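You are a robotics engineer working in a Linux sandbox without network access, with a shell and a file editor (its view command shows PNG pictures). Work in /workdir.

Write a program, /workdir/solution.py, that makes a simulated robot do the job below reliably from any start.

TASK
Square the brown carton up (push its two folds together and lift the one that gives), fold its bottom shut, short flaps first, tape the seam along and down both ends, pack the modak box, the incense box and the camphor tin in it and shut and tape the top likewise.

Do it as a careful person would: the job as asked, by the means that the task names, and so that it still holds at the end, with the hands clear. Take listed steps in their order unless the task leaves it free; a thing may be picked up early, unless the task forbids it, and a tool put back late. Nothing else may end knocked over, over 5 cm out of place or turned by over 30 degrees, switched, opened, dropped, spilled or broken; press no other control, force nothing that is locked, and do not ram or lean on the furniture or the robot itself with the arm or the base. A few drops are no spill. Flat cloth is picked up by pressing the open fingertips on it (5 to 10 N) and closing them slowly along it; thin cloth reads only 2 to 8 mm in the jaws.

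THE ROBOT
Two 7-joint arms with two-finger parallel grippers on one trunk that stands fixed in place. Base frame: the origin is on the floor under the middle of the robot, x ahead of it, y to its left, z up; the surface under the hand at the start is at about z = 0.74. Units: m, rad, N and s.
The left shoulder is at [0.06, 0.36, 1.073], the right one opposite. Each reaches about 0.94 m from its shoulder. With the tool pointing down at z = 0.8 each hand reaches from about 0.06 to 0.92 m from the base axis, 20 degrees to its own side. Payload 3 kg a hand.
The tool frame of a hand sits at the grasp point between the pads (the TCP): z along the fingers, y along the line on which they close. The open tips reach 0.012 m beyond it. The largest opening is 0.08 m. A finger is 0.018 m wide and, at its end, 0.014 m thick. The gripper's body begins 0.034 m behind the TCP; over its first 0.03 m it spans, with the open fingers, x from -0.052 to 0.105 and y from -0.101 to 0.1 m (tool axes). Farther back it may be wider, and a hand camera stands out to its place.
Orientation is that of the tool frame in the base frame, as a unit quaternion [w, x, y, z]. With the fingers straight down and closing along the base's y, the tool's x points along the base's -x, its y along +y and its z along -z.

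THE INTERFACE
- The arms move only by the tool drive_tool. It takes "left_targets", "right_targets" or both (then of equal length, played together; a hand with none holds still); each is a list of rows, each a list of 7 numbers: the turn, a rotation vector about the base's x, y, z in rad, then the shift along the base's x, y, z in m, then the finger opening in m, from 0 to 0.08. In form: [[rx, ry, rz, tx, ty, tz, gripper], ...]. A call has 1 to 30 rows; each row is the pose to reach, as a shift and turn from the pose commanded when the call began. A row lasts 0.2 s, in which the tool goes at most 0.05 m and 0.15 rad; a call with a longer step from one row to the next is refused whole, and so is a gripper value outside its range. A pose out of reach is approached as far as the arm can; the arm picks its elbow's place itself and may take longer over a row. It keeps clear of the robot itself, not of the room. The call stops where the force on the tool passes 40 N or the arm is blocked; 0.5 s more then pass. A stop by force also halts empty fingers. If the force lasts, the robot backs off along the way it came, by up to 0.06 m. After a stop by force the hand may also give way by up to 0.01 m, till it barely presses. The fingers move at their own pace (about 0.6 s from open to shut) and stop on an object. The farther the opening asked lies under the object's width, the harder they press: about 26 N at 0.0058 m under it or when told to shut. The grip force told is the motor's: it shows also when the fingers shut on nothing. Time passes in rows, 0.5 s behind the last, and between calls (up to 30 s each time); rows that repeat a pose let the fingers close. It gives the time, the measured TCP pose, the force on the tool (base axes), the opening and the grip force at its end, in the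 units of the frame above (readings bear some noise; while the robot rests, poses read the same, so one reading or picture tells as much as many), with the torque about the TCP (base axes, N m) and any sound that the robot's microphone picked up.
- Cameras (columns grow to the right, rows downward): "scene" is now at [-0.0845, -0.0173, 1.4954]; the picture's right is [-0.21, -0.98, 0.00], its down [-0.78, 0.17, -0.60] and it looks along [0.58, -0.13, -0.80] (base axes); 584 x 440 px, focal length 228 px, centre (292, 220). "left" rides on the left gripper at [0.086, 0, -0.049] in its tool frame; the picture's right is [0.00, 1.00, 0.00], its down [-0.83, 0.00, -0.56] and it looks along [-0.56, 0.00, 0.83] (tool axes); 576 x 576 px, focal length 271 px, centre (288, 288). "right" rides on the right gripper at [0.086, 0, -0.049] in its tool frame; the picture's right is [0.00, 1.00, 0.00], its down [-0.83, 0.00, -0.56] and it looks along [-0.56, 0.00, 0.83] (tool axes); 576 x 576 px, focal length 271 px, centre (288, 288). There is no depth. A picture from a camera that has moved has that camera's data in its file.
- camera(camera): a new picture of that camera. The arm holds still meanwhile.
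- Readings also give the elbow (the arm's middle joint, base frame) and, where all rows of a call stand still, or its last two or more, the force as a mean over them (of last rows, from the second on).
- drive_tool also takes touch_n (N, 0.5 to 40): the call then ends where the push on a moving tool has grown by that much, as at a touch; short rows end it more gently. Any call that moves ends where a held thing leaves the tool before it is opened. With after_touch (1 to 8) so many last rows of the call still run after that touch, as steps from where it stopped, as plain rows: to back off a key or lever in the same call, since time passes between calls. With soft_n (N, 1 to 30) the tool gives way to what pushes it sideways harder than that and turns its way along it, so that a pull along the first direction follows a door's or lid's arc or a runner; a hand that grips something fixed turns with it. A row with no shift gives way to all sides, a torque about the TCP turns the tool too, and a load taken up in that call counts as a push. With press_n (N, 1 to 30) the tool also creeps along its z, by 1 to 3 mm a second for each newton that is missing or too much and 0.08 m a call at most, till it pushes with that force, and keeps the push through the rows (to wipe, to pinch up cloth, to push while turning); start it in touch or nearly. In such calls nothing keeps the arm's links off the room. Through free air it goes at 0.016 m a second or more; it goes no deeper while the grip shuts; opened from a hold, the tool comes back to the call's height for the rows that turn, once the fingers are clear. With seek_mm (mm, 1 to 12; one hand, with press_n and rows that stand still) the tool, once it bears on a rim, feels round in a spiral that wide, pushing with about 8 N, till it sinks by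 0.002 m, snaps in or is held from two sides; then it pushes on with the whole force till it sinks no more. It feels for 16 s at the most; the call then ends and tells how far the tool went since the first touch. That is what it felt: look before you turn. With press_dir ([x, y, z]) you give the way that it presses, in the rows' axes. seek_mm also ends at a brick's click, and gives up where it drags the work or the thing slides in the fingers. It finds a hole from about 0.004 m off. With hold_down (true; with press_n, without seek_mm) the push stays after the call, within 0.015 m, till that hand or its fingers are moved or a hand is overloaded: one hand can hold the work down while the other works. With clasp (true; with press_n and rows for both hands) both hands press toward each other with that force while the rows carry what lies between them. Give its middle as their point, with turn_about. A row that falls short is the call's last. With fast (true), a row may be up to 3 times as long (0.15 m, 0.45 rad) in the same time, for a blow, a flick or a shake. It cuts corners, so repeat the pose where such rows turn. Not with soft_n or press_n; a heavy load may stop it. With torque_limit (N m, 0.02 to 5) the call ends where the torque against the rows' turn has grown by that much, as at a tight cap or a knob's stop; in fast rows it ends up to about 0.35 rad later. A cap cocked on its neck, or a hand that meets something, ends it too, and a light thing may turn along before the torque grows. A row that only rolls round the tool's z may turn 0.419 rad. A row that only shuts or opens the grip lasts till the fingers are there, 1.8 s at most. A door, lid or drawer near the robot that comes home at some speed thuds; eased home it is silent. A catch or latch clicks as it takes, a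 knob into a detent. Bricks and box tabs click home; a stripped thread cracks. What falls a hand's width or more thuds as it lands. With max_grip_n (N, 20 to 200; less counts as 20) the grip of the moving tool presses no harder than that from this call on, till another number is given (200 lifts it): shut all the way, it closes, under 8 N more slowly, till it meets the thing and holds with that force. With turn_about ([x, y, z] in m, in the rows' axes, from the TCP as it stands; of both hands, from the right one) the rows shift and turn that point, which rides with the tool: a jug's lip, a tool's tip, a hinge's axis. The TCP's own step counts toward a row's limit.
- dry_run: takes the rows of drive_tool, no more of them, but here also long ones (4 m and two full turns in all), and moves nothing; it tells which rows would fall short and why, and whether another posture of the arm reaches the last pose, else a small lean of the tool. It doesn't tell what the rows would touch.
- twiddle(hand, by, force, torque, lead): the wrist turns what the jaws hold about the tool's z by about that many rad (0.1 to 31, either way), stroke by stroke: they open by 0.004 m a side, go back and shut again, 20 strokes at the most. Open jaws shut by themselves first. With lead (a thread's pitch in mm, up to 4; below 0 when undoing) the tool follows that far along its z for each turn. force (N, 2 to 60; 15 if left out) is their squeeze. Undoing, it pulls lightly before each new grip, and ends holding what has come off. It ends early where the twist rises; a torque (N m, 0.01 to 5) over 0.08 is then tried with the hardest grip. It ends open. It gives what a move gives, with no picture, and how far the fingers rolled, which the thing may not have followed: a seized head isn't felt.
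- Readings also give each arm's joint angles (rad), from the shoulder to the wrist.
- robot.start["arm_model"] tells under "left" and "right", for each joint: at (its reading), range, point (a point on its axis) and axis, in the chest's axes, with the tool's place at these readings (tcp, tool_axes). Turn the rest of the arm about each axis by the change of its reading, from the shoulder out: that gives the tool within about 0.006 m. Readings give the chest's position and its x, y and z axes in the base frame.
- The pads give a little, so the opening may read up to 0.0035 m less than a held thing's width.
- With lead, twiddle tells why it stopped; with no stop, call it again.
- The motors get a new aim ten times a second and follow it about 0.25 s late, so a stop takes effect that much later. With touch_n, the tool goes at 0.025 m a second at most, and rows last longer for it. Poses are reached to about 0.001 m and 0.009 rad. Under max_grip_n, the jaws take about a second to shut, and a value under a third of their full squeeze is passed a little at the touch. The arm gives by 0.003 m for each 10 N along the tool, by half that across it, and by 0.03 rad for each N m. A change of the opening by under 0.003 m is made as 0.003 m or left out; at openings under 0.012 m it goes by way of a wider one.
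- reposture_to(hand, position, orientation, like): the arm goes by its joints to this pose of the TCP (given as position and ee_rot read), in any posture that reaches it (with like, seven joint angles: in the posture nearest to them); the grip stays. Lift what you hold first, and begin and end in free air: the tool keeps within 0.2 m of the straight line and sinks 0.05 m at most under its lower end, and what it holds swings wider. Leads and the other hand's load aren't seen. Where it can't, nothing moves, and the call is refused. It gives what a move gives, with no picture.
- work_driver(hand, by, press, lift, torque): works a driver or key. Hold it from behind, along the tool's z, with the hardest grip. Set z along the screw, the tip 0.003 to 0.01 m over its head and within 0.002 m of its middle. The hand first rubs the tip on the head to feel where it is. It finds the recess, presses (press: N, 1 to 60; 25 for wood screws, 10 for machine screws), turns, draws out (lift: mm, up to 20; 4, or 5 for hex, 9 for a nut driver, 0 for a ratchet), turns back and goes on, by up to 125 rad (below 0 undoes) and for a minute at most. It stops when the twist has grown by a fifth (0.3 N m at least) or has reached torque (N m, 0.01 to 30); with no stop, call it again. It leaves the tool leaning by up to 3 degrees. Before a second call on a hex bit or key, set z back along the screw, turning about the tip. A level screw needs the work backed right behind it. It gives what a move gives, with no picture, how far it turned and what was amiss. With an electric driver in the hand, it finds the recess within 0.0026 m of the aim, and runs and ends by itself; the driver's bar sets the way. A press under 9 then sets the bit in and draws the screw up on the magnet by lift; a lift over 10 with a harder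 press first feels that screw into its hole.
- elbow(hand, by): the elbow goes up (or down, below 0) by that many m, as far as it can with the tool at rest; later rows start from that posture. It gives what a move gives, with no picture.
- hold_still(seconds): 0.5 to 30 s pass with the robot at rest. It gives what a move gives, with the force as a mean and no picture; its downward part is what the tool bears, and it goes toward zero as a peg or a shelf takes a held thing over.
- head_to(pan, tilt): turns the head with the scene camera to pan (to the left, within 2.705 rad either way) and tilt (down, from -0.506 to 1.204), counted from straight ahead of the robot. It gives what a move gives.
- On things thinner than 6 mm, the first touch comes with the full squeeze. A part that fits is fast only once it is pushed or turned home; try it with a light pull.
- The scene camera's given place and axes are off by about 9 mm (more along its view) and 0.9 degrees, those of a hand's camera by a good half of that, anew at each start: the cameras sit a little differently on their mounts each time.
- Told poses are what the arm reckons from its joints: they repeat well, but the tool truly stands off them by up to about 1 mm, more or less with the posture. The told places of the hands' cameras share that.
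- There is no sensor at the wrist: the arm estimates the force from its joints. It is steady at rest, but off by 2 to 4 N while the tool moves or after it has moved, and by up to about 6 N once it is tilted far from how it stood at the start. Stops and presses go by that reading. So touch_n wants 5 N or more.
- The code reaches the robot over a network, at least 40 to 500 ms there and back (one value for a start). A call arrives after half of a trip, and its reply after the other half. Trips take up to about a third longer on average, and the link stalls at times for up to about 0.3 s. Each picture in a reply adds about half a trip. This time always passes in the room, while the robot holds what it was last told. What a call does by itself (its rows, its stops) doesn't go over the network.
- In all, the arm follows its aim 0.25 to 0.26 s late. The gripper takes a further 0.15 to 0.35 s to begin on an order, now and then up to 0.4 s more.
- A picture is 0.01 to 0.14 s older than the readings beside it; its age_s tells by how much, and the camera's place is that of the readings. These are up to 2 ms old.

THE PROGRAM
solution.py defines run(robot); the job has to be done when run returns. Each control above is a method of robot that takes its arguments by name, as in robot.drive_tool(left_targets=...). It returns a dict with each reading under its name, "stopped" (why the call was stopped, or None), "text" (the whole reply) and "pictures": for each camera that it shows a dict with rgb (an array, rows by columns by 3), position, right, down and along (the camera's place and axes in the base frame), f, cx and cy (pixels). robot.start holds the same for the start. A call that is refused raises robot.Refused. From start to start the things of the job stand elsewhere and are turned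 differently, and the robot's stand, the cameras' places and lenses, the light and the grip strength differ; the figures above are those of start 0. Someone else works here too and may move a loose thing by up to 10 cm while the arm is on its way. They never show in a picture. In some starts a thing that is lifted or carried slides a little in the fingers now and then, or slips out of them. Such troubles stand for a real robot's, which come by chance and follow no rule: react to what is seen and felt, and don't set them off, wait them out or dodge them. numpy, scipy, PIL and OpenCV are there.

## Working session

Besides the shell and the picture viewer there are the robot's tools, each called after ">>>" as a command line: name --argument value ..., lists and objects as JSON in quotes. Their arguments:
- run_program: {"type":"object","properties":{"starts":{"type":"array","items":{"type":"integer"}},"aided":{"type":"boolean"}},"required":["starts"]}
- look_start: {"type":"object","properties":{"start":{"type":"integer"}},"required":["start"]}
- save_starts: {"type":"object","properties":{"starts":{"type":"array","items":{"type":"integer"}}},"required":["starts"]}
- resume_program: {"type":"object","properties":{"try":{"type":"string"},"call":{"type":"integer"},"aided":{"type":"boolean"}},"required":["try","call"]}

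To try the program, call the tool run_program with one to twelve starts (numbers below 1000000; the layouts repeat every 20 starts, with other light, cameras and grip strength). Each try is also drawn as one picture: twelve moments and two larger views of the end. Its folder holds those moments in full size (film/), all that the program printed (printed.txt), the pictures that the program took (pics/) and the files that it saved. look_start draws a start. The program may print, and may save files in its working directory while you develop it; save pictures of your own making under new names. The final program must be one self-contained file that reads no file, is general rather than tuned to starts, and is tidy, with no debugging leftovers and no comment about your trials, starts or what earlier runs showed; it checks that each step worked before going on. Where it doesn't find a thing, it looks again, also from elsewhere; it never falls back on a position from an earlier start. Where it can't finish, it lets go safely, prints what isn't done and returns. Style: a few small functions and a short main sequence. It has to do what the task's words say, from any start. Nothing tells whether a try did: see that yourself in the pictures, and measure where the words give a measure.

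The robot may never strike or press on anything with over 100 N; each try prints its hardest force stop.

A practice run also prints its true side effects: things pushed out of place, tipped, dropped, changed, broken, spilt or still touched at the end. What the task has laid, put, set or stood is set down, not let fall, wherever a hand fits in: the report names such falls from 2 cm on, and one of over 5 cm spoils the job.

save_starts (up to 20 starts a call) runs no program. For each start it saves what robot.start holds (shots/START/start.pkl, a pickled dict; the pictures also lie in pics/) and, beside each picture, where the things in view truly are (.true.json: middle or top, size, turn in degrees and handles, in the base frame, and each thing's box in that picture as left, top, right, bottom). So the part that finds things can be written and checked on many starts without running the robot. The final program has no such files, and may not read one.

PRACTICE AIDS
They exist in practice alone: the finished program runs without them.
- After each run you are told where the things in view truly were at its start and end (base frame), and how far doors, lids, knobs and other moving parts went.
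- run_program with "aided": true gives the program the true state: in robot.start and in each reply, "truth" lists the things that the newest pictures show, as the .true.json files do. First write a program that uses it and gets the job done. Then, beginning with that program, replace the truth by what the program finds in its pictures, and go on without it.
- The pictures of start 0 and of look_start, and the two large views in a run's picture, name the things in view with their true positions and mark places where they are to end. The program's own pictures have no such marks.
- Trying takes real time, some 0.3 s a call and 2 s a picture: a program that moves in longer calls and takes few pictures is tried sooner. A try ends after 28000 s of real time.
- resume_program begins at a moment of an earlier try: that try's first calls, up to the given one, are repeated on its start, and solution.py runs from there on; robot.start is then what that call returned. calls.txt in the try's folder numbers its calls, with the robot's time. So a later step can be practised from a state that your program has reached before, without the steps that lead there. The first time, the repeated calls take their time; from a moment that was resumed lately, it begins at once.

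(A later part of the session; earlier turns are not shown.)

>>> run_program --starts '[100,101,102,103,104,105,106,107,108,109]'

```text
start 100: the program ran to its end; ended at 797 s after 456 calls; force stops 0; side effects: none; picture: runs/081_start100/film.png
truly, at the start (base frame, m): brown carton middle [0.503, -0.228, 0.742], turned -122.0 degrees; modak box middle [0.385, 0.013, 0.76], turned -107.0 degrees; brown carton inside top [0.468, -0.206, 0.813], turned -122.0 degrees; incense box middle [0.523, -0.026, 0.755], turned -90.0 degrees; camphor tin middle [0.592, -0.018, 0.757], turned -87.0 degrees; brown carton back wall middle [0.428, -0.346, 0.751], turned to 178.0 degrees (shut 90.0, open 0.0); brown carton back top flap middle [0.499, -0.391, 0.751], turned to 0.0 degrees (shut 90.0, open 0.0); brown carton back bottom flap middle [0.357, -0.301, 0.751], turned to 0.0 degrees (shut 90.0, open 0.0); red tape gun middle [0.509, -0.581, 0.769], turned 19.0 degrees; brown carton front top flap middle [0.574, -0.273, 0.742], turned to 0.0 degrees (shut 90.0, open 0.0); brown carton left wall middle [0.519, -0.203, 0.748], turned to 2.0 degrees (shut 90.0, open 0.0); brown carton front bottom flap middle [0.432, -0.183, 0.742], turned to 0.0 degrees (shut 90.0, open 0.0); brown carton left top flap middle [0.587, -0.246, 0.748], turned to 0.0 degrees (shut 90.0, open 0.0); brown carton left bottom flap middle [0.452, -0.16, 0.748], turned to 0.0 degrees (shut 90.0, open 0.0)
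truly, at the end (base frame, m): brown carton middle [0.478, -0.241, 0.79], turned -124.0 degrees; red tape gun middle [0.512, -0.582, 0.769], turned 19.0 degrees; brown carton right top flap middle [0.38, -0.256, 0.834], turned to 89.9 degrees (shut 90.0, open 0.0); brown carton right wall middle [0.36, -0.286, 0.79], turned to 88.3 degrees (shut 90.0, open 0.0); brown carton front top flap middle [0.449, -0.221, 0.838], turned to 90.2 degrees (shut 90.0, open 0.0); brown carton back top flap middle [0.387, -0.183, 0.838], turned to 90.2 degrees (shut 90.0, open 0.0); brown carton left top flap middle [0.456, -0.148, 0.834], turned to 89.9 degrees (shut 90.0, open 0.0); brown carton left wall middle [0.475, -0.118, 0.79], turned to 88.3 degrees (shut 90.0, open 0.0)
truly, parts that move: brown carton back wall turns from 90 (shut) to 0 (open) degrees: 178 at the start, 45 to 178 on the way, 91.7 at the end; brown carton back top flap turns from 90 (shut) to 0 (open) degrees: 0 at the start, -94.8 to 90.3 on the way, 90.2 at the end; brown carton back bottom flap turns from 90 (shut) to 0 (open) degrees: 0 at the start, -10 to 90.3 on the way, 90 at the end; brown carton front top flap turns from 90 (shut) to 0 (open) degrees: 0 at the start, -97.6 to 90.3 on the way, 90.2 at the end; brown carton left wall turns from 90 (shut) to 0 (open) degrees: 2 at the start, 2 to 135 on the way, 88.3 at the end; brown carton front bottom flap turns from 90 (shut) to 0 (open) degrees: 0 at the start, -0.7 to 90.3 on the way, 90 at the end; brown carton left top flap turns from 90 (shut) to 0 (open) degrees: 0 at the start, -1.3 to 106.9 on the way, 89.9 at the end; brown carton left bottom flap turns from 90 (shut) to 0 (open) degrees: 0 at the start, -7.7 to 108.5 on the way, 89.7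 at the end
The carton is packed and taped.

start 101: the program ran to its end; ended at 852 s after 484 calls; force stops 0; side effects: none; picture: runs/081_start101/film.png
truly, at the start (base frame, m): brown carton middle [0.468, -0.13, 0.742], turned -93.0 degrees; modak box middle [0.341, 0.147, 0.76], turned -87.0 degrees; brown carton inside top [0.426, -0.128, 0.813], turned -93.0 degrees; incense box middle [0.477, 0.135, 0.755], turned -76.0 degrees; camphor tin middle [0.56, 0.129, 0.757], turned -102.0 degrees; brown carton back top flap middle [0.545, -0.273, 0.751], turned to 0.0 degrees (shut 90.0, open 0.0); red tape gun middle [0.462, -0.479, 0.769], turned 7.0 degrees; brown carton back wall middle [0.461, -0.269, 0.751], turned to 178.0 degrees (shut 90.0, open 0.0); carton leaflet middle [0.788, -0.173, 0.873], turned -100.0 degrees; brown carton front top flap middle [0.551, -0.133, 0.742], turned to 0.0 degrees (shut 90.0, open 0.0); brown carton back bottom flap middle [0.378, -0.266, 0.751], turned to 0.0 degrees (shut 90.0, open 0.0); brown carton left top flap middle [0.549, -0.103, 0.748], turned to 0.0 degrees (shut 90.0, open 0.0); brown carton left wall middle [0.469, -0.099, 0.748], turned to 2.0 degrees (shut 90.0, open 0.0); brown carton front bottom flap middle [0.384, -0.126, 0.742], turned to 0.0 degrees (shut 90.0, open 0.0); brown carton left bottom flap middle [0.389, -0.096, 0.748], turned to 0.0 degrees (shut 90.0, open 0.0)
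truly, at the end (base frame, m): brown carton middle [0.454, -0.206, 0.79], turned -123.0 degrees; red tape gun middle [0.465, -0.479, 0.769], turned 7.0 degrees; brown carton right top flap middle [0.355, -0.224, 0.834], turned to 89.9 degrees (shut 90.0, open 0.0); brown carton left top flap middle [0.43, -0.115, 0.834], turned to 89.9 degrees (shut 90.0, open 0.0); brown carton right wall middle [0.337, -0.255, 0.79], turned to 87.4 degrees (shut 90.0, open 0.0); brown carton left wall middle [0.448, -0.084, 0.79], turned to 87.4 degrees (shut 90.0, open 0.0); brown carton front top flap middle [0.425, -0.187, 0.838], turned to 90.2 degrees (shut 90.0, open 0.0); brown carton back top flap middle [0.361, -0.153, 0.838], turned to 90.2 degrees (shut 90.0, open 0.0)
truly, parts that move: brown carton back top flap turns from 90 (shut) to 0 (open) degrees: 0 at the start, -95.7 to 90.3 on the way, 90.2 at the end; brown carton back wall turns from 90 (shut) to 0 (open) degrees: 178 at the start, 45 to 178 on the way, 92.6 at the end; brown carton front top flap turns from 90 (shut) to 0 (open) degrees: 0 at the start, -98.3 to 90.3 on the way, 90.2 at the end; brown carton back bottom flap turns from 90 (shut) to 0 (open) degrees: 0 at the start, -9.8 to 90.3 on the way, 90 at the end; brown carton left top flap turns from 90 (shut) to 0 (open) degrees: 0 at the start, -1.2 to 107.6 on the way, 89.9 at the end; brown carton left wall turns from 90 (shut) to 0 (open) degrees: 2 at the start, 2 to 135 on the way, 87.4 at the end; brown carton front bottom flap turns from 90 (shut) to 0 (open) degrees: 0 at the start, -0.7 to 90.3 on the way, 90 at the end; brown carton left bottom flap turns from 90 (shut) to 0 (open) degrees: 0 at the start, -7 to 108.8 on the way, 89.7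 at the end
Mishap: stopped in row 6 (left hand): the held thing left the tool; the commanded pose is now the measured one
The carton is packed and taped.

start 102: the program ran to its end; ended at 777 s after 449 calls; force stops 0; side effects: none; picture: runs/081_start102/film.png
truly, at the start (base frame, m): brown carton middle [0.473, -0.225, 0.742], turned -64.0 degrees; modak box middle [0.383, 0.043, 0.76], turned -106.0 degrees; brown carton inside top [0.435, -0.244, 0.813], turned -64.0 degrees; incense box middle [0.478, -0.013, 0.755], turned -105.0 degrees; camphor tin middle [0.559, -0.02, 0.757], turned -100.0 degrees; red tape gun middle [0.457, -0.563, 0.769], turned 3.0 degrees; brown carton back bottom flap middle [0.458, -0.388, 0.751], turned to 0.0 degrees (shut 90.0, open 0.0); brown carton back wall middle [0.533, -0.351, 0.751], turned to 178.0 degrees (shut 90.0, open 0.0); brown carton back top flap middle [0.609, -0.315, 0.751], turned to 0.0 degrees (shut 90.0, open 0.0); brown carton front bottom flap middle [0.397, -0.262, 0.742], turned to 0.0 degrees (shut 90.0, open 0.0); brown carton left bottom flap middle [0.387, -0.233, 0.748], turned to 0.0 degrees (shut 90.0, open 0.0); brown carton left wall middle [0.459, -0.198, 0.748], turned to 2.0 degrees (shut 90.0, open 0.0); brown carton left top flap middle [0.532, -0.164, 0.748], turned to 0.0 degrees (shut 90.0, open 0.0); brown carton front top flap middle [0.548, -0.189, 0.742], turned to 0.0 degrees (shut 90.0, open 0.0); carton leaflet middle [0.808, -0.261, 0.873], turned -82.0 degrees
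truly, at the end (base frame, m): brown carton middle [0.479, -0.239, 0.79], turned -123.0 degrees; red tape gun middle [0.458, -0.564, 0.769], turned 3.0 degrees; brown carton right top flap middle [0.381, -0.255, 0.834], turned to 89.9 degrees (shut 90.0, open 0.0); brown carton right wall middle [0.362, -0.286, 0.79], turned to 88.5 degrees (shut 90.0, open 0.0); brown carton front top flap middle [0.45, -0.219, 0.838], turned to 90.2 degrees (shut 90.0, open 0.0); brown carton back top flap middle [0.387, -0.182, 0.838], turned to 90.2 degrees (shut 90.0, open 0.0); brown carton left top flap middle [0.455, -0.146, 0.834], turned to 89.9 degrees (shut 90.0, open 0.0); brown carton left wall middle [0.474, -0.115, 0.79], turned to 88.5 degrees (shut 90.0, open 0.0)
truly, parts that move: brown carton back bottom flap turns from 90 (shut) to 0 (open) degrees: 0 at the start, -11.9 to 90.3 on the way, 90 at the end; brown carton back wall turns from 90 (shut) to 0 (open) degrees: 178 at the start, 45 to 178 on the way, 91.5 at the end; brown carton back top flap turns from 90 (shut) to 0 (open) degrees: 0 at the start, -93.7 to 90.3 on the way, 90.2 at the end; brown carton front bottom flap turns from 90 (shut) to 0 (open) degrees: 0 at the start, -1.1 to 90.3 on the way, 90 at the end; brown carton left bottom flap turns from 90 (shut) to 0 (open) degrees: 0 at the start, -7 to 105.1 on the way, 89.7 at the end; brown carton left wall turns from 90 (shut) to 0 (open) degrees: 2 at the start, 2 to 135 on the way, 88.5 at the end; brown carton left top flap turns from 90 (shut) to 0 (open) degrees: 0 at the start, -1.4 to 104.7 on the way, 89.9 at the end; brown carton front top flap turns from 90 (shut) to 0 (open) degrees: 0 at the start, -98.2 to 90.3 on the way, 90.2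 at the end
The carton is packed and taped.

start 103: the program ran to its end; ended at 748 s after 440 calls; force stops 0; side effects: none; picture: runs/081_start103/film.png
truly, at the start (base frame, m): brown carton middle [0.462, -0.122, 0.742], turned -93.0 degrees; modak box middle [0.367, 0.141, 0.76], turned -98.0 degrees; brown carton inside top [0.419, -0.121, 0.813], turned -93.0 degrees; incense box middle [0.49, 0.101, 0.755], turned -65.0 degrees; camphor tin middle [0.582, 0.15, 0.757], turned -91.0 degrees; carton leaflet middle [0.807, -0.172, 0.873], turned -91.0 degrees; brown carton back top flap middle [0.539, -0.266, 0.751], turned to 0.0 degrees (shut 90.0, open 0.0); brown carton front top flap middle [0.545, -0.126, 0.742], turned to 0.0 degrees (shut 90.0, open 0.0); brown carton left top flap middle [0.543, -0.096, 0.748], turned to 0.0 degrees (shut 90.0, open 0.0); brown carton back wall middle [0.455, -0.262, 0.751], turned to 178.0 degrees (shut 90.0, open 0.0); brown carton left wall middle [0.463, -0.092, 0.748], turned to 2.0 degrees (shut 90.0, open 0.0); brown carton back bottom flap middle [0.372, -0.258, 0.751], turned to 0.0 degrees (shut 90.0, open 0.0); red tape gun middle [0.484, -0.503, 0.769], turned 0.0 degrees; brown carton front bottom flap middle [0.378, -0.119, 0.742], turned to 0.0 degrees (shut 90.0, open 0.0); brown carton left bottom flap middle [0.383, -0.089, 0.748], turned to 0.0 degrees (shut 90.0, open 0.0)
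truly, at the end (base frame, m): brown carton middle [0.447, -0.206, 0.79], turned -123.0 degrees; red tape gun middle [0.484, -0.505, 0.769], turned -1.0 degrees; brown carton right top flap middle [0.349, -0.225, 0.834], turned to 89.9 degrees (shut 90.0, open 0.0); brown carton left top flap middle [0.422, -0.115, 0.834], turned to 89.9 degrees (shut 90.0, open 0.0); brown carton right wall middle [0.331, -0.256, 0.79], turned to 87.6 degrees (shut 90.0, open 0.0); brown carton left wall middle [0.44, -0.084, 0.79], turned to 87.6 degrees (shut 90.0, open 0.0); brown carton front top flap middle [0.417, -0.187, 0.838], turned to 90.2 degrees (shut 90.0, open 0.0); brown carton back top flap middle [0.353, -0.153, 0.838], turned to 90.2 degrees (shut 90.0, open 0.0)
truly, parts that move: brown carton back top flap turns from 90 (shut) to 0 (open) degrees: 0 at the start, -95.9 to 90.3 on the way, 90.2 at the end; brown carton front top flap turns from 90 (shut) to 0 (open) degrees: 0 at the start, -99.3 to 90.3 on the way, 90.2 at the end; brown carton left top flap turns from 90 (shut) to 0 (open) degrees: 0 at the start, -1.7 to 108.6 on the way, 89.9 at the end; brown carton back wall turns from 90 (shut) to 0 (open) degrees: 178 at the start, 45 to 178 on the way, 92.4 at the end; brown carton left wall turns from 90 (shut) to 0 (open) degrees: 2 at the start, 2 to 135 on the way, 87.6 at the end; brown carton back bottom flap turns from 90 (shut) to 0 (open) degrees: 0 at the start, -10.5 to 90.3 on the way, 90 at the end; brown carton front bottom flap turns from 90 (shut) to 0 (open) degrees: 0 at the start, -1.1 to 90.3 on the way, 90 at the end; brown carton left bottom flap turns from 90 (shut) to 0 (open) degrees: 0 at the start, -7.4 to 108.8 on the way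, 89.7 at the end
The carton is packed and taped.

start 104: the program ran to its end; ended at 928 s after 490 calls; force stops 0; side effects: none; picture: runs/081_start104/film.png
truly, at the start (base frame, m): brown carton middle [0.429, -0.184, 0.742], turned -94.0 degrees; modak box middle [0.322, 0.078, 0.76], turned -116.0 degrees; brown carton inside top [0.387, -0.181, 0.813], turned -94.0 degrees; incense box middle [0.44, 0.031, 0.755], turned -88.0 degrees; camphor tin middle [0.514, 0.021, 0.757], turned -73.0 degrees; carton leaflet middle [0.757, -0.243, 0.873], turned -97.0 degrees; brown carton back top flap middle [0.502, -0.331, 0.751], turned to 0.0 degrees (shut 90.0, open 0.0); brown carton back wall middle [0.418, -0.324, 0.751], turned to 178.0 degrees (shut 90.0, open 0.0); brown carton front top flap middle [0.513, -0.191, 0.742], turned to 0.0 degrees (shut 90.0, open 0.0); red tape gun middle [0.416, -0.535, 0.769], turned 14.0 degrees; brown carton left top flap middle [0.511, -0.161, 0.748], turned to 0.0 degrees (shut 90.0, open 0.0); brown carton back bottom flap middle [0.334, -0.317, 0.751], turned to 0.0 degrees (shut 90.0, open 0.0); brown carton left wall middle [0.431, -0.154, 0.748], turned to 2.0 degrees (shut 90.0, open 0.0); brown carton front bottom flap middle [0.345, -0.178, 0.742], turned to 0.0 degrees (shut 90.0, open 0.0); brown carton left bottom flap middle [0.352, -0.148, 0.748], turned to 0.0 degrees (shut 90.0, open 0.0)
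truly, at the end (base frame, m): brown carton middle [0.441, -0.239, 0.79], turned -124.0 degrees; red tape gun middle [0.417, -0.535, 0.769], turned 14.0 degrees; brown carton right top flap middle [0.342, -0.256, 0.834], turned to 89.9 degrees (shut 90.0, open 0.0); brown carton right wall middle [0.323, -0.287, 0.79], turned to 87.5 degrees (shut 90.0, open 0.0); brown carton front top flap middle [0.411, -0.219, 0.838], turned to 90.2 degrees (shut 90.0, open 0.0); brown carton back top flap middle [0.348, -0.184, 0.838], turned to 90.2 degrees (shut 90.0, open 0.0); brown carton left top flap middle [0.417, -0.147, 0.834], turned to 89.9 degrees (shut 90.0, open 0.0); brown carton left wall middle [0.436, -0.117, 0.79], turned to 87.5 degrees (shut 90.0, open 0.0)
truly, parts that move: brown carton back top flap turns from 90 (shut) to 0 (open) degrees: 0 at the start, -94.5 to 90.3 on the way, 90.2 at the end; brown carton back wall turns from 90 (shut) to 0 (open) degrees: 178 at the start, 45 to 178 on the way, 92.5 at the end; brown carton front top flap turns from 90 (shut) to 0 (open) degrees: 0 at the start, -98.9 to 90.3 on the way, 90.2 at the end; brown carton left top flap turns from 90 (shut) to 0 (open) degrees: 0 at the start, -1.4 to 106.6 on the way, 89.9 at the end; brown carton back bottom flap turns from 90 (shut) to 0 (open) degrees: 0 at the start, -9.8 to 90.3 on the way, 90 at the end; brown carton left wall turns from 90 (shut) to 0 (open) degrees: 2 at the start, 2 to 135 on the way, 87.5 at the end; brown carton front bottom flap turns from 90 (shut) to 0 (open) degrees: 0 at the start, -0.5 to 90.3 on the way, 90 at the end; brown carton left bottom flap turns from 90 (shut) to 0 (open) degrees: 0 at the start, -7.7 to 106.3 on the way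, 89.7 at the end
Mishap: stopped in row 9 (right hand): the held thing left the tool; the commanded pose is now the measured one
Mishap: stopped in row 6 (right hand): the held thing left the tool; the commanded pose is now the measured one
The carton is packed and taped.

start 105: the program ran to its end; ended at 886 s after 486 calls; force stops 0; side effects: none; picture: runs/081_start105/film.png
truly, at the start (base frame, m): brown carton middle [0.442, -0.055, 0.742], turned -97.0 degrees; modak box middle [0.366, 0.155, 0.76], turned -96.0 degrees; brown carton inside top [0.4, -0.049, 0.813], turned -97.0 degrees; incense box middle [0.487, 0.15, 0.755], turned -104.0 degrees; camphor tin middle [0.566, 0.173, 0.757], turned -74.0 degrees; brown carton back top flap middle [0.507, -0.204, 0.751], turned to 0.0 degrees (shut 90.0, open 0.0); carton leaflet middle [0.744, -0.112, 0.873], turned -102.0 degrees; brown carton front top flap middle [0.525, -0.066, 0.742], turned to 0.0 degrees (shut 90.0, open 0.0); brown carton left top flap middle [0.525, -0.035, 0.748], turned to 0.0 degrees (shut 90.0, open 0.0); brown carton back wall middle [0.424, -0.193, 0.751], turned to 178.0 degrees (shut 90.0, open 0.0); brown carton left wall middle [0.446, -0.025, 0.748], turned to 2.0 degrees (shut 90.0, open 0.0); brown carton back bottom flap middle [0.34, -0.182, 0.751], turned to 0.0 degrees (shut 90.0, open 0.0); brown carton front bottom flap middle [0.359, -0.044, 0.742], turned to 0.0 degrees (shut 90.0, open 0.0); brown carton left bottom flap middle [0.366, -0.014, 0.748], turned to 0.0 degrees (shut 90.0, open 0.0); red tape gun middle [0.471, -0.454, 0.769], turned 2.0 degrees
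truly, at the end (base frame, m): brown carton middle [0.442, -0.206, 0.79], turned -123.0 degrees; red tape gun middle [0.473, -0.458, 0.769], turned 1.0 degrees; brown carton right top flap middle [0.343, -0.225, 0.834], turned to 89.9 degrees (shut 90.0, open 0.0); brown carton left top flap middle [0.418, -0.115, 0.834], turned to 89.9 degrees (shut 90.0, open 0.0); brown carton right wall middle [0.325, -0.255, 0.79], turned to 87.5 degrees (shut 90.0, open 0.0); brown carton left wall middle [0.436, -0.084, 0.79], turned to 87.5 degrees (shut 90.0, open 0.0); brown carton front top flap middle [0.412, -0.187, 0.838], turned to 90.2 degrees (shut 90.0, open 0.0); brown carton back top flap middle [0.349, -0.153, 0.838], turned to 90.2 degrees (shut 90.0, open 0.0)
truly, parts that move: brown carton back top flap turns from 90 (shut) to 0 (open) degrees: 0 at the start, -97.3 to 90.3 on the way, 90.2 at the end; brown carton front top flap turns from 90 (shut) to 0 (open) degrees: 0 at the start, -98.4 to 90.3 on the way, 90.2 at the end; brown carton left top flap turns from 90 (shut) to 0 (open) degrees: 0 at the start, -1.1 to 108.1 on the way, 89.9 at the end; brown carton back wall turns from 90 (shut) to 0 (open) degrees: 178 at the start, 45 to 178 on the way, 92.5 at the end; brown carton left wall turns from 90 (shut) to 0 (open) degrees: 2 at the start, 2 to 135 on the way, 87.5 at the end; brown carton back bottom flap turns from 90 (shut) to 0 (open) degrees: 0 at the start, -9.7 to 90.3 on the way, 90 at the end; brown carton front bottom flap turns from 90 (shut) to 0 (open) degrees: 0 at the start, -1.2 to 90.3 on the way, 90 at the end; brown carton left bottom flap turns from 90 (shut) to 0 (open) degrees: 0 at the start, -6.8 to 109.7 on the way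, 89.7 at the end
Mishap: stopped in row 3 (left hand): the held thing left the tool; the commanded pose is now the measured one
The carton is packed and taped.

start 106: the program ran to its end; ended at 919 s after 445 calls; force stops 0; side effects: none; picture: runs/081_start106/film.png
truly, at the start (base frame, m): brown carton middle [0.385, -0.109, 0.742], turned -91.0 degrees; modak box middle [0.305, 0.196, 0.76], turned -77.0 degrees; brown carton inside top [0.343, -0.107, 0.813], turned -91.0 degrees; incense box middle [0.386, 0.178, 0.755], turned -94.0 degrees; camphor tin middle [0.511, 0.123, 0.757], turned -80.0 degrees; carton leaflet middle [0.693, -0.1, 0.873], turned -82.0 degrees; brown carton back top flap middle [0.465, -0.251, 0.751], turned to 0.0 degrees (shut 90.0, open 0.0); brown carton front top flap middle [0.469, -0.111, 0.742], turned to 0.0 degrees (shut 90.0, open 0.0); brown carton left top flap middle [0.466, -0.08, 0.748], turned to 0.0 degrees (shut 90.0, open 0.0); brown carton back wall middle [0.382, -0.248, 0.751], turned to 178.0 degrees (shut 90.0, open 0.0); brown carton left wall middle [0.386, -0.078, 0.748], turned to 2.0 degrees (shut 90.0, open 0.0); red tape gun middle [0.433, -0.449, 0.769], turned 10.0 degrees; brown carton back bottom flap middle [0.298, -0.246, 0.751], turned to 0.0 degrees (shut 90.0, open 0.0); brown carton left bottom flap middle [0.306, -0.076, 0.748], turned to 0.0 degrees (shut 90.0, open 0.0); brown carton front bottom flap middle [0.301, -0.106, 0.742], turned to 0.0 degrees (shut 90.0, open 0.0)
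truly, at the end (base frame, m): brown carton middle [0.441, -0.208, 0.79], turned -124.0 degrees; red tape gun middle [0.434, -0.449, 0.769], turned 9.0 degrees; brown carton right top flap middle [0.343, -0.224, 0.834], turned to 89.9 degrees (shut 90.0, open 0.0); brown carton left top flap middle [0.418, -0.116, 0.834], turned to 89.9 degrees (shut 90.0, open 0.0); brown carton right wall middle [0.324, -0.254, 0.79], turned to 88.0 degrees (shut 90.0, open 0.0); brown carton left wall middle [0.437, -0.086, 0.79], turned to 88.0 degrees (shut 90.0, open 0.0); brown carton front top flap middle [0.412, -0.188, 0.838], turned to 90.2 degrees (shut 90.0, open 0.0); brown carton back top flap middle [0.349, -0.152, 0.838], turned to 90.2 degrees (shut 90.0, open 0.0)
truly, parts that move: brown carton back top flap turns from 90 (shut) to 0 (open) degrees: 0 at the start, -95.3 to 90.3 on the way, 90.2 at the end; brown carton front top flap turns from 90 (shut) to 0 (open) degrees: 0 at the start, -99.9 to 90.3 on the way, 90.2 at the end; brown carton left top flap turns from 90 (shut) to 0 (open) degrees: 0 at the start, -1.4 to 104.5 on the way, 89.9 at the end; brown carton back wall turns from 90 (shut) to 0 (open) degrees: 178 at the start, 45 to 178 on the way, 92 at the end; brown carton left wall turns from 90 (shut) to 0 (open) degrees: 2 at the start, 2 to 135 on the way, 88 at the end; brown carton back bottom flap turns from 90 (shut) to 0 (open) degrees: 0 at the start, -9.1 to 90.3 on the way, 90 at the end; brown carton left bottom flap turns from 90 (shut) to 0 (open) degrees: 0 at the start, -7.3 to 104.5 on the way, 89.7 at the end; brown carton front bottom flap turns from 90 (shut) to 0 (open) degrees: 0 at the start, -1.7 to 90.3 on the way, 90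 at the end
The carton is packed and taped.

start 107: the program ran to its end; ended at 796 s after 487 calls; force stops 0; side effects: none; picture: runs/081_start107/film.png
truly, at the start (base frame, m): brown carton middle [0.437, -0.201, 0.742], turned -65.0 degrees; modak box middle [0.384, 0.098, 0.76], turned -74.0 degrees; brown carton inside top [0.399, -0.219, 0.813], turned -65.0 degrees; incense box middle [0.508, 0.025, 0.755], turned -79.0 degrees; camphor tin middle [0.602, 0.058, 0.757], turned -62.0 degrees; brown carton back bottom flap middle [0.42, -0.364, 0.751], turned to 0.0 degrees (shut 90.0, open 0.0); brown carton back wall middle [0.496, -0.328, 0.751], turned to 178.0 degrees (shut 90.0, open 0.0); brown carton front bottom flap middle [0.361, -0.237, 0.742], turned to 0.0 degrees (shut 90.0, open 0.0); brown carton left bottom flap middle [0.352, -0.208, 0.748], turned to 0.0 degrees (shut 90.0, open 0.0); brown carton left wall middle [0.425, -0.174, 0.748], turned to 2.0 degrees (shut 90.0, open 0.0); brown carton back top flap middle [0.572, -0.293, 0.751], turned to 0.0 degrees (shut 90.0, open 0.0); brown carton front top flap middle [0.513, -0.166, 0.742], turned to 0.0 degrees (shut 90.0, open 0.0); brown carton left top flap middle [0.497, -0.141, 0.748], turned to 0.0 degrees (shut 90.0, open 0.0); red tape gun middle [0.453, -0.554, 0.769], turned 15.0 degrees; carton leaflet middle [0.764, -0.206, 0.873], turned -93.0 degrees
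truly, at the end (base frame, m): brown carton middle [0.482, -0.237, 0.79], turned -122.0 degrees; red tape gun middle [0.453, -0.555, 0.769], turned 14.0 degrees; brown carton right top flap middle [0.384, -0.257, 0.834], turned to 89.9 degrees (shut 90.0, open 0.0); brown carton right wall middle [0.366, -0.288, 0.79], turned to 87.6 degrees (shut 90.0, open 0.0); brown carton front top flap middle [0.452, -0.218, 0.838], turned to 90.2 degrees (shut 90.0, open 0.0); brown carton back top flap middle [0.388, -0.184, 0.838], turned to 90.2 degrees (shut 90.0, open 0.0); brown carton left top flap middle [0.456, -0.146, 0.834], turned to 89.9 degrees (shut 90.0, open 0.0); brown carton left wall middle [0.474, -0.115, 0.79], turned to 87.6 degrees (shut 90.0, open 0.0)
truly, parts that move: brown carton back bottom flap turns from 90 (shut) to 0 (open) degrees: 0 at the start, -10.7 to 90.3 on the way, 90 at the end; brown carton back wall turns from 90 (shut) to 0 (open) degrees: 178 at the start, 45 to 178 on the way, 92.4 at the end; brown carton front bottom flap turns from 90 (shut) to 0 (open) degrees: 0 at the start, -1.5 to 90.3 on the way, 90 at the end; brown carton left bottom flap turns from 90 (shut) to 0 (open) degrees: 0 at the start, -7.1 to 106.9 on the way, 89.7 at the end; brown carton left wall turns from 90 (shut) to 0 (open) degrees: 2 at the start, 2 to 135 on the way, 87.6 at the end; brown carton back top flap turns from 90 (shut) to 0 (open) degrees: 0 at the start, -95 to 90.3 on the way, 90.2 at the end; brown carton front top flap turns from 90 (shut) to 0 (open) degrees: 0 at the start, -97.3 to 90.3 on the way, 90.2 at the end; brown carton left top flap turns from 90 (shut) to 0 (open) degrees: 0 at the start, -1.6 to 105.9 on the way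, 89.9 at the end
Mishap: stopped in row 5 (left hand): the held thing left the tool; the commanded pose is now the measured one
Mishap: stopped in row 4 (left hand): the held thing left the tool; the commanded pose is now the measured one
The carton is packed and taped.

start 108: the program ran to its end; ended at 1053 s after 560 calls; force stops 1, the hardest at 44 N; side effects: none; picture: runs/081_start108/film.png
truly, at the start (base frame, m): brown carton middle [0.42, -0.091, 0.742], turned -104.0 degrees; modak box middle [0.331, 0.151, 0.76], turned -81.0 degrees; brown carton inside top [0.38, -0.081, 0.813], turned -104.0 degrees; incense box middle [0.431, 0.163, 0.755], turned -102.0 degrees; camphor tin middle [0.578, 0.145, 0.757], turned -102.0 degrees; brown carton front top flap middle [0.502, -0.112, 0.742], turned to 0.0 degrees (shut 90.0, open 0.0); brown carton left top flap middle [0.505, -0.082, 0.748], turned to 0.0 degrees (shut 90.0, open 0.0); brown carton back top flap middle [0.468, -0.248, 0.751], turned to 0.0 degrees (shut 90.0, open 0.0); brown carton left wall middle [0.428, -0.062, 0.748], turned to 2.0 degrees (shut 90.0, open 0.0); brown carton back wall middle [0.387, -0.227, 0.751], turned to 178.0 degrees (shut 90.0, open 0.0); carton leaflet middle [0.806, -0.125, 0.873], turned -87.0 degrees; brown carton left bottom flap middle [0.35, -0.043, 0.748], turned to 0.0 degrees (shut 90.0, open 0.0); brown carton front bottom flap middle [0.339, -0.071, 0.742], turned to 0.0 degrees (shut 90.0, open 0.0); brown carton back bottom flap middle [0.305, -0.207, 0.751], turned to 0.0 degrees (shut 90.0, open 0.0); red tape gun middle [0.459, -0.445, 0.769], turned 22.0 degrees
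truly, at the end (base frame, m): brown carton middle [0.317, -0.135, 0.79], turned 57.0 degrees; red tape gun middle [0.462, -0.445, 0.769], turned 22.0 degrees; brown carton left top flap middle [0.342, -0.226, 0.834], turned to 89.9 degrees (shut 90.0, open 0.0); brown carton right top flap middle [0.416, -0.116, 0.834], turned to 89.9 degrees (shut 90.0, open 0.0); brown carton left wall middle [0.324, -0.257, 0.79], turned to 87.4 degrees (shut 90.0, open 0.0); brown carton right wall middle [0.434, -0.085, 0.79], turned to 87.4 degrees (shut 90.0, open 0.0); brown carton back top flap middle [0.411, -0.188, 0.838], turned to 90.1 degrees (shut 90.0, open 0.0); brown carton back wall middle [0.441, -0.207, 0.79], turned to 92.6 degrees (shut 90.0, open 0.0); brown carton front top flap middle [0.347, -0.154, 0.838], turned to 90.3 degrees (shut 90.0, open 0.0)
truly, parts that move: brown carton front top flap turns from 90 (shut) to 0 (open) degrees: 0 at the start, -96.5 to 90.3 on the way, 90.3 at the end; brown carton left top flap turns from 90 (shut) to 0 (open) degrees: 0 at the start, -1.1 to 102.8 on the way, 89.9 at the end; brown carton back top flap turns from 90 (shut) to 0 (open) degrees: 0 at the start, -100.1 to 90.3 on the way, 90.1 at the end; brown carton left wall turns from 90 (shut) to 0 (open) degrees: 2 at the start, 2 to 135 on the way, 87.4 at the end; brown carton back wall turns from 90 (shut) to 0 (open) degrees: 178 at the start, 45 to 178 on the way, 92.6 at the end; brown carton left bottom flap turns from 90 (shut) to 0 (open) degrees: 0 at the start, -8.4 to 108.3 on the way, 89.7 at the end; brown carton front bottom flap turns from 90 (shut) to 0 (open) degrees: 0 at the start, -1.2 to 90.3 on the way, 90 at the end; brown carton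 back bottom flap turns from 90 (shut) to 0 (open) degrees: 0 at the start, -9 to 90.3 on the way, 90 at the end
Mishap: stopped in row 13 (right hand): the force on the tool passed its limit at 44 N (the readings are from after the stop); the commanded pose is now the measured one
The carton is packed and taped.

start 109: the program ran to its end; ended at 825 s after 453 calls; force stops 5, the hardest at 48 N; side effects: none; picture: runs/081_start109/film.png
truly, at the start (base frame, m): brown carton middle [0.453, -0.222, 0.742], turned -81.0 degrees; modak box middle [0.379, 0.038, 0.76], turned -89.0 degrees; brown carton inside top [0.411, -0.229, 0.813], turned -81.0 degrees; incense box middle [0.484, -0.028, 0.755], turned -101.0 degrees; camphor tin middle [0.568, -0.008, 0.757], turned -62.0 degrees; brown carton back wall middle [0.474, -0.361, 0.751], turned to 178.0 degrees (shut 90.0, open 0.0); red tape gun middle [0.471, -0.564, 0.769], turned 2.0 degrees; brown carton back bottom flap middle [0.391, -0.373, 0.751], turned to 0.0 degrees (shut 90.0, open 0.0); brown carton back top flap middle [0.557, -0.348, 0.751], turned to 0.0 degrees (shut 90.0, open 0.0); brown carton front bottom flap middle [0.37, -0.235, 0.742], turned to 0.0 degrees (shut 90.0, open 0.0); brown carton left wall middle [0.448, -0.193, 0.748], turned to 2.0 degrees (shut 90.0, open 0.0); brown carton front top flap middle [0.536, -0.21, 0.742], turned to 0.0 degrees (shut 90.0, open 0.0); brown carton left bottom flap middle [0.369, -0.204, 0.748], turned to 0.0 degrees (shut 90.0, open 0.0); carton leaflet middle [0.751, -0.266, 0.873], turned -89.0 degrees; brown carton left top flap middle [0.527, -0.181, 0.748], turned to 0.0 degrees (shut 90.0, open 0.0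)
truly, at the end (base frame, m): brown carton middle [0.578, -0.294, 0.79], turned -106.0 degrees; modak box middle [0.499, -0.317, 0.767], turned -107.0 degrees; incense box middle [0.5, -0.316, 0.802], turned 74.0 degrees; camphor tin middle [0.521, -0.241, 0.765], turned 122.0 degrees; brown carton right top flap middle [0.49, -0.338, 0.836], turned to 87.4 degrees (shut 90.0, open 0.0); brown carton right wall middle [0.48, -0.372, 0.79], turned to 88.8 degrees (shut 90.0, open 0.0); brown carton back top flap middle [0.465, -0.263, 0.862], turned to 47.9 degrees (shut 90.0, open 0.0); red tape gun middle [0.515, -0.6, 0.769], turned 3.0 degrees; brown carton front top flap middle [0.581, -0.295, 0.874], turned to -5.2 degrees (shut 90.0, open 0.0); brown carton right bottom flap middle [0.49, -0.338, 0.745], turned to 89.7 degrees (shut 90.0, open 0.0); brown carton back wall middle [0.44, -0.256, 0.79], turned to 91.2 degrees (shut 90.0, open 0.0); brown carton left top flap middle [0.528, -0.211, 0.837], turned to 85.6 degrees (shut 90.0, open 0.0); brown carton front bottom flap middle [0.544, -0.284, 0.742], turned to 90.0 degrees (shut 90.0, open 0.0)
truly, parts that move: brown carton back wall turns from 90 (shut) to 0 (open) degrees: 178 at the start, 45 to 178 on the way, 91.2 at the end; brown carton back bottom flap turns from 90 (shut) to 0 (open) degrees: 0 at the start, -10.2 to 90.3 on the way, 90 at the end; brown carton back top flap turns from 90 (shut) to 0 (open) degrees: 0 at the start, -94.5 to 90.3 on the way, 47.9 at the end; brown carton front bottom flap turns from 90 (shut) to 0 (open) degrees: 0 at the start, -0.5 to 90.3 on the way, 90 at the end; brown carton left wall turns from 90 (shut) to 0 (open) degrees: 2 at the start, 2 to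 135 on the way, 88.8 at the end; brown carton front top flap turns from 90 (shut) to 0 (open) degrees: 0 at the start, -99.8 to 12.9 on the way, -5.2 at the end; brown carton left bottom flap turns from 90 (shut) to 0 (open) degrees: 0 at the start, -7.3 to 107.4 on the way, 89.7 at the end; brown carton left top flap turns from 90 (shut) to 0 (open) degrees: 0 at the start, -1.6 to 104.3 on the way, 85.6 at the end
Mishap: stopped in row 6 (left hand): the held thing left the tool; the commanded pose is now the measured one
Mishap: stopped in row 6 (right hand): the force on the tool passed its limit at 48 N (the readings are from after the stop); the commanded pose is now the measured one
Mishap: stopped in row 6 (right hand): the force on the tool passed its limit at 45 N (the readings are from after the stop); the commanded pose is now the measured one
Mishap: stopped in row 6 (right hand): the force on the tool passed its limit at 44 N (the readings are from after the stop); the commanded pose is now the measured one
Mishap: stopped in row 6 (right hand): the force on the tool passed its limit at 41 N (the readings are from after the stop); the commanded pose is now the measured one
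Mishap: stopped in row 6 (right hand): the force on the tool passed its limit at 43 N (the readings are from after the stop); the commanded pose is now the measured one
Stopped: it does not come right. Not done: tape the top, put the tape gun back.
```

View /workdir/runs/081_start109/film.png

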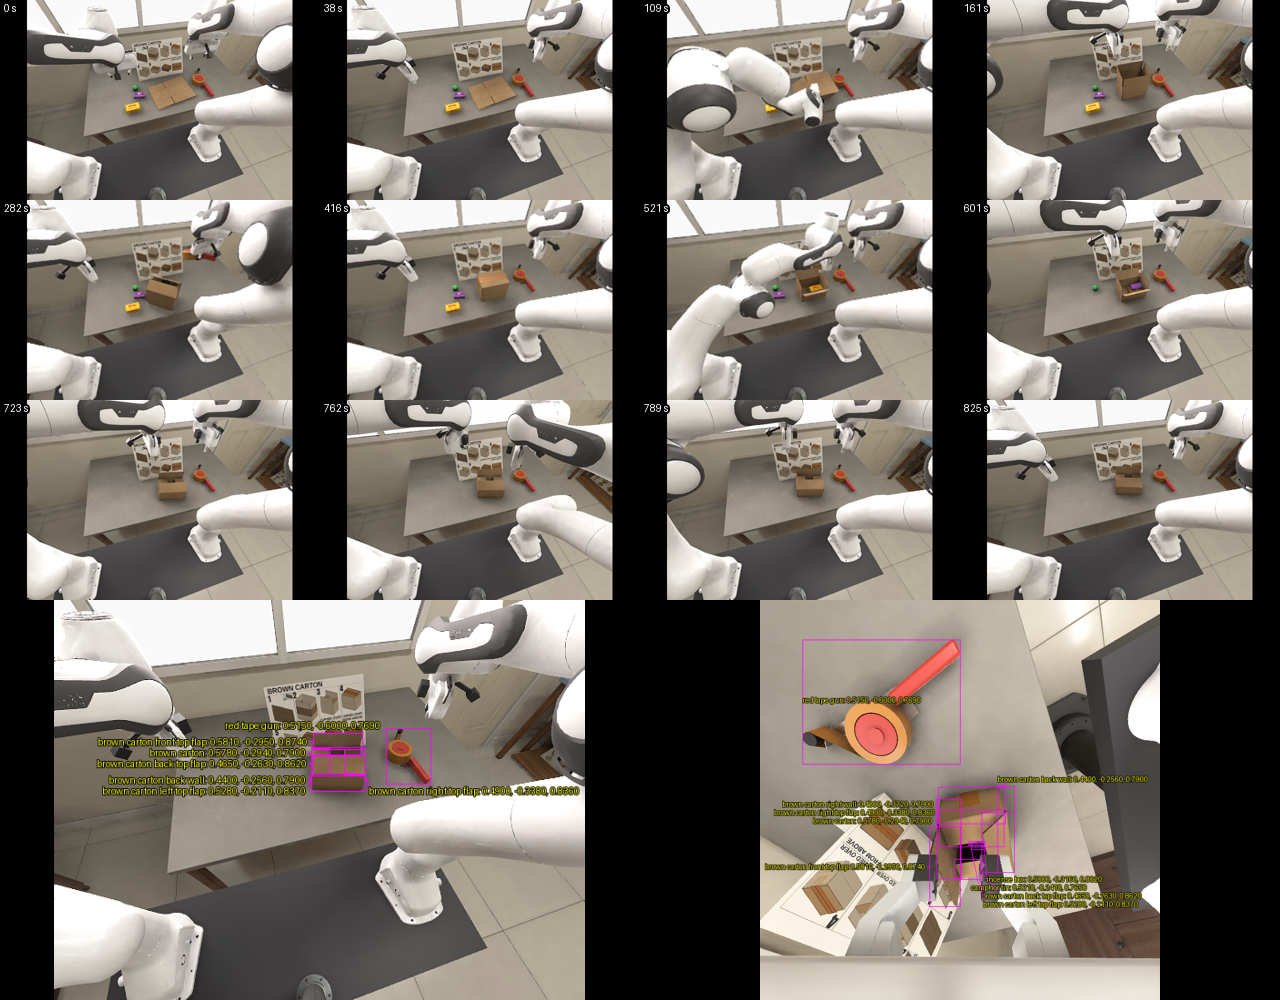

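```bash
cd /workdir/runs; head -5 081_start109/calls.txt | cut -c1-250; for s in 101 104 105 107 108 109; do echo == $s; grep -nE "stopped|left the tool|limit" 081_start$s/calls.txt | cut -c1-200; done; ls 081_start109/pics | wc -l
```

```text
1 0.8 s drive_tool
2 3.5 s reposture_to
3 6.0 s reposture_to
4 6.2 s camera
5 6.7 s camera
== 101
== 104
== 105
== 107
== 108
== 109
218
```

```bash
cd /workdir/runs; awk 'NR>340{printf "%s:%s%s ",$1,$2,substr($4,1,1)}' 081_start109/calls.txt; echo; ls 081_start109/pics | grep png | tail -32 | tr '\n' ' '; cat ../dev/mont.py; cat 081_start109/printed.txt | cut -c1-80
```

```text
341:629.0d 342:632.0d 343:635.0d 344:636.1d 345:637.2d 346:641.6r 347:642.5r 348:645.8d 349:646.0c 350:646.4c 351:646.7c 352:651.5d 353:654.9d 354:657.6d 355:658.9d 356:660.3d 357:661.4d 358:663.8r 359:665.7r 360:668.2d 361:668.4c 362:668.7c 363:669.1c 364:676.6d 365:678.9d 366:680.9d 367:684.6d 368:686.5d 369:689.5d 370:690.8d 371:692.8d 372:694.5d 373:695.4d 374:698.6d 375:704.5d 376:707.0d 377:709.2d 378:712.7d 379:714.0d 380:715.2d 381:717.7r 382:719.0r 383:722.3d 384:722.5c 385:722.9c 386:723.2c 387:726.7d 388:728.0d 389:730.0d 390:731.8d 391:734.3d 392:736.5r 393:738.4r 394:741.3d 395:741.6c 396:741.9c 397:742.2c 398:744.8d 399:745.0c 400:745.3c 401:745.7c 402:748.1d 403:749.4d 404:751.5d 405:752.9d 406:754.6d 407:756.8r 408:758.6r 409:762.1d 410:762.3c 411:762.7c 412:763.0c 413:766.3d 414:766.5c 415:766.8c 416:767.2c 417:770.6d 418:772.5d 419:774.6d 420:775.9d 421:777.6d 422:779.9r 423:781.7r 424:784.6d 425:784.8c 426:785.2c 427:785.5c 428:788.3d 429:788.5c 430:788.9c 431:789.2c 432:791.6d 433:792.9d 434:795.0d 435:796.4d 436:798.1d 437:800.4r 438:802.2r 439:805.2d 440:805.4c 441:805.7c 442:806.1c 443:809.6d 444:809.8c 445:810.1c 446:810.5c 447:813.6d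 448:815.0d 449:817.1d 450:818.9d 451:820.6d 452:822.9r 453:824.7r 
389_left.png 390_right.png 400_scene.png 401_left.png 402_right.png 424_scene.png 425_left.png 426_right.png 435_scene.png 436_left.png 437_right.png 439_scene.png 440_left.png 441_right.png 450_scene.png 451_left.png 452_right.png 454_scene.png 455_left.png 456_right.png 465_scene.png 466_left.png 467_right.png 469_scene.png 470_left.png 471_right.png 480_scene.png 481_left.png 482_right.png 484_scene.png 485_left.png 486_right.png import sys,glob
from PIL import Image, ImageDraw
out=sys.argv[1]; cols=int(sys.argv[2]); sc=float(sys.argv[3]); fs=sys.argv[4:]
ims=[Image.open(f).convert('RGB') for f in fs]
ims=[im.resize((int(im.width*sc),int(im.height*sc)),Image.LANCZOS) for im in ims]
w=max(i.width for i in ims);h=max(i.height for i in ims)
M=Image.new('RGB',(w*cols,h*((len(ims)+cols-1)//cols)))
for i,im in enumerate(ims):
    ImageDraw.Draw(im).text((3,3),fs[i].split('/')[-1],fill=(255,255,0),stroke_width=1,stroke_fill=(0,0,0)); M.paste(im,((i%cols)*w,(i//cols)*h))
M.save('/workdir/pics/'+out+'.png')
Mishap: stopped in row 6 (left hand): the held thing left the tool; the commande
Mishap: stopped in row 6 (right hand): the force on the tool passed its limit at
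Mishap: stopped in row 6 (right hand): the force on the tool passed its limit at
Mishap: stopped in row 6 (right hand): the force on the tool passed its limit at
Mishap: stopped in row 6 (right hand): the force on the tool passed its limit at
Mishap: stopped in row 6 (right hand): the force on the tool passed its limit at
Stopped: it does not come right. Not done: tape the top, put the tape gun back.
```

```bash
cd /workdir/runs/081_start109/pics; ls | grep png | tail -42 | head -12 | tr '\n' ' '; python3 ../../../dev/mont.py a 3 0.8 $(ls | grep png | tail -36 | head -9)
```

```text
342_scene.png 344_left.png 346_left.png 362_scene.png 363_left.png 364_right.png 368_scene.png 370_left.png 372_left.png 388_scene.png 389_left.png 390_right.png 
```

View /workdir/pics/a.png

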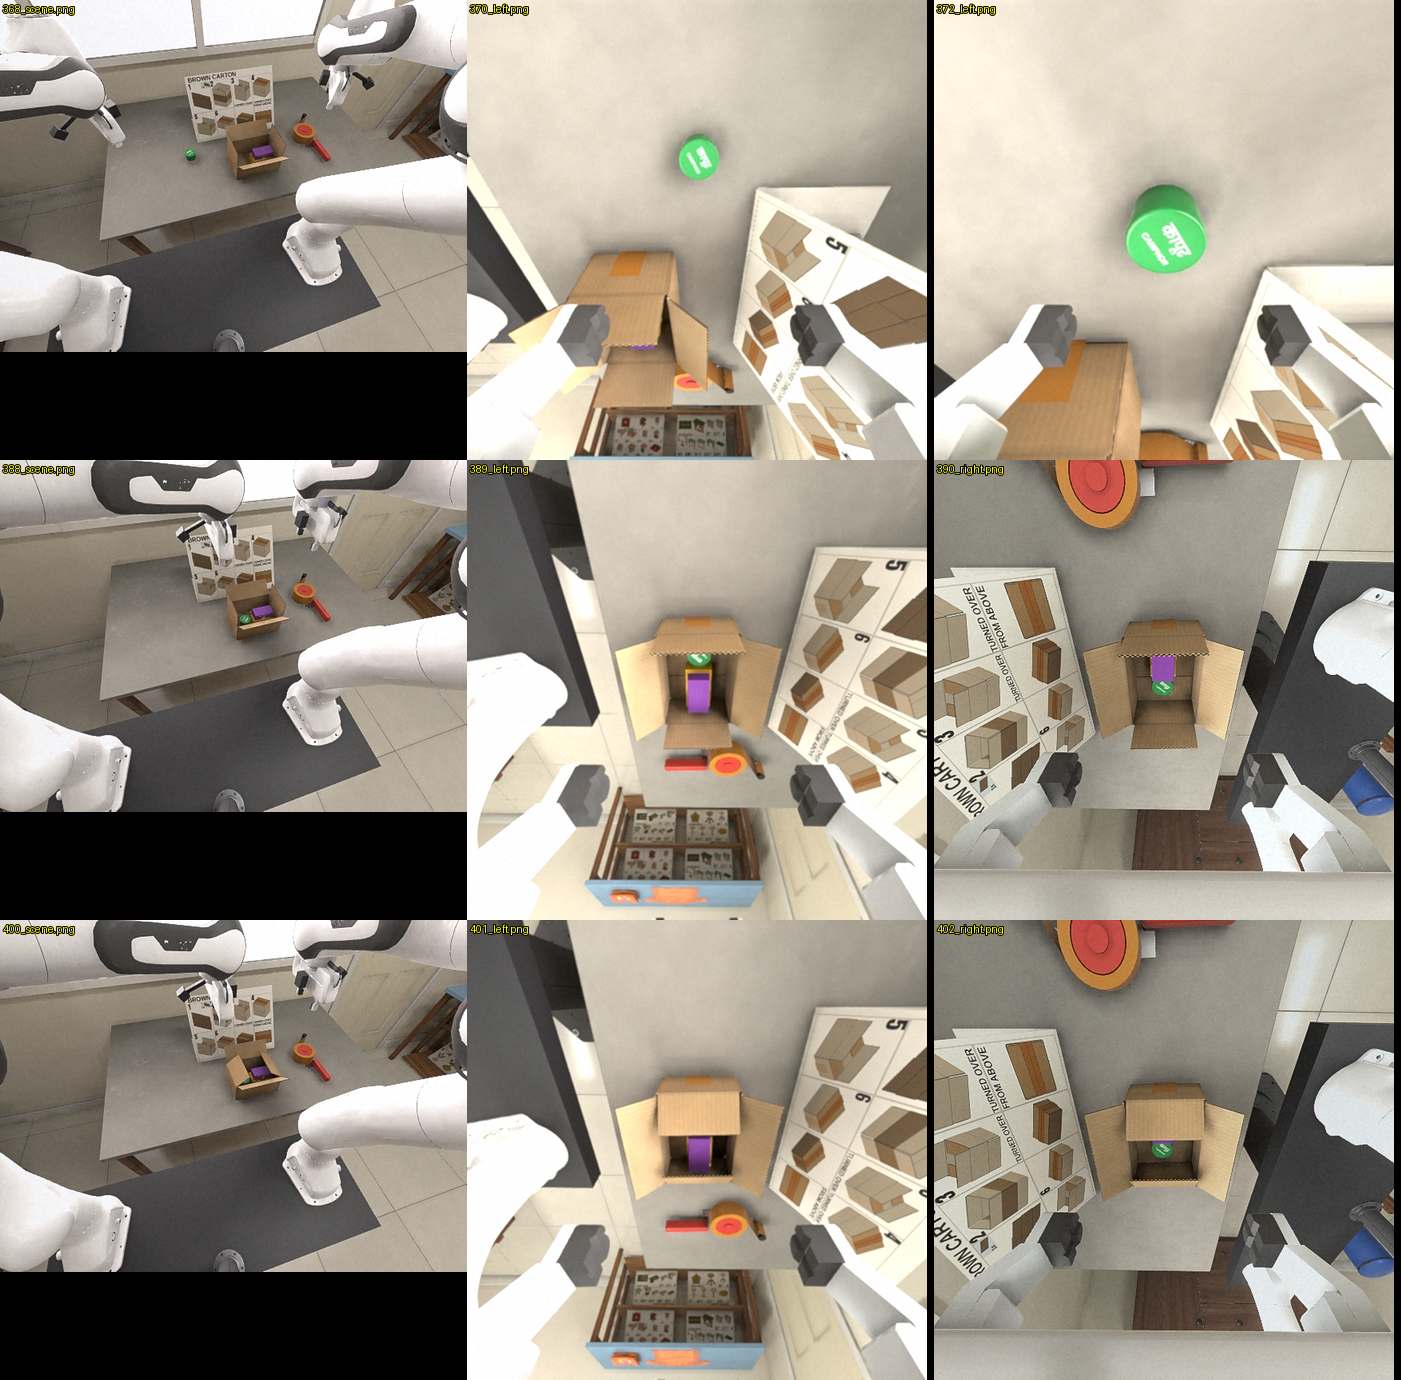

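```bash
cd /workdir/runs/081_start109/pics; python3 ../../../dev/mont.py a 3 0.8 424*.png 425*.png 426*.png 435*.png 436*.png 437*.png; cat ../../../dev/teyes.py | head -30
```

```text
EDGE=[.295,.24,.257,.257,.22,.23,.195,.25,.257,.23,.205,.30,.357,.205,.21,.27,.262,.305,.195,.27]
FOOT=[.77,.69,.71,.71,.66,.65,.59,.67,.71,.65,.655,.757,.76,.617,.645,.665,.68,.73,.61,.69]
FLATS=[(.465,-.287),(.464,-.199),(.503,-.288),(.458,-.192),(.423,-.254),(.433,-.124),(.384,-.179),(.467,-.265),(.404,-.159),(.463,-.292),(.442,-.179),(.481,-.251),(.555,-.113),(.378,-.168),(.405,-.132),(.46,-.2),(.479,-.17),(.469,-.137),(.41,-.25),(.48,-.127)]
class Eyes:
    def __init__(s,rig): s.rig=rig
    def T(s): s.rig.robot.camera(camera='scene'); return s.rig.robot.fresh
    def survey(s):
        T=s.T(); flat=s.carton(None,FLAT_TOP,T); gun=s.gun(None,T); goods={n:s.thing(n,None,T) for n in GOODS}
        k=int(np.argmin([np.hypot(flat.x-a,flat.y-b) for a,b in FLATS])); print('layout',k)
        yl=min(p.point(i*GOODS[n][0][0]/2,j*GOODS[n][0][1]/2,0)[1] for n,p in goods.items() for i in(-1,1) for j in(-1,1) if n!='camphor tin'); yl=min(yl,goods['camphor tin'].y-.0245)
        return flat,gun,goods,EDGE[k],FOOT[k],(yl,gun.point(.082,.027,0)[1]+.06)
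    def carton(s,guess,top,T=None):
        T=T or s.T(); W={n.split()[2]:vec(*t['centre']) for n,t in T.items() if n.endswith(' wall')}
        if 'brown carton' in T: W['front']=vec(*T['brown carton']['centre'])
        if top==FLAT_TOP:
            d=(W['left']-W['back'])*vec(1,1,0); d/=np.linalg.norm(d); c=W['left']-.1*d; return Place(c[0],c[1],np.degrees(np.arctan2(d[1],d[0]))-90)
        b=s.rig.robot.box()
        if b is None: s.rig.robot.camera(camera='left'); b=s.rig.robot.box()
        if b is None: print('no truth'); return guess
        c,yaw=b[:2],b[3]
        print('   box %.3f %.3f %.1f (goal %.3f %.3f %.1f)'%(c[0],c[1],yaw,guess.x,guess.y,guess.yaw))
        return Place(c[0],c[1],yaw)
    def gun(s,guess,T=None):
        t=(T or s.T())['red tape gun']; p=vec(*t['handles'][0])+.04*rot(Z,t['yaw'])@X; return Place(p[0],p[1],t['yaw'])
    def thing(s,name,guess,T=None):
        t=(T or s.T())[name]; return Place(*t['centre'][:2],t['yaw']%180-180 if name!='camphor tin' else -180)
```

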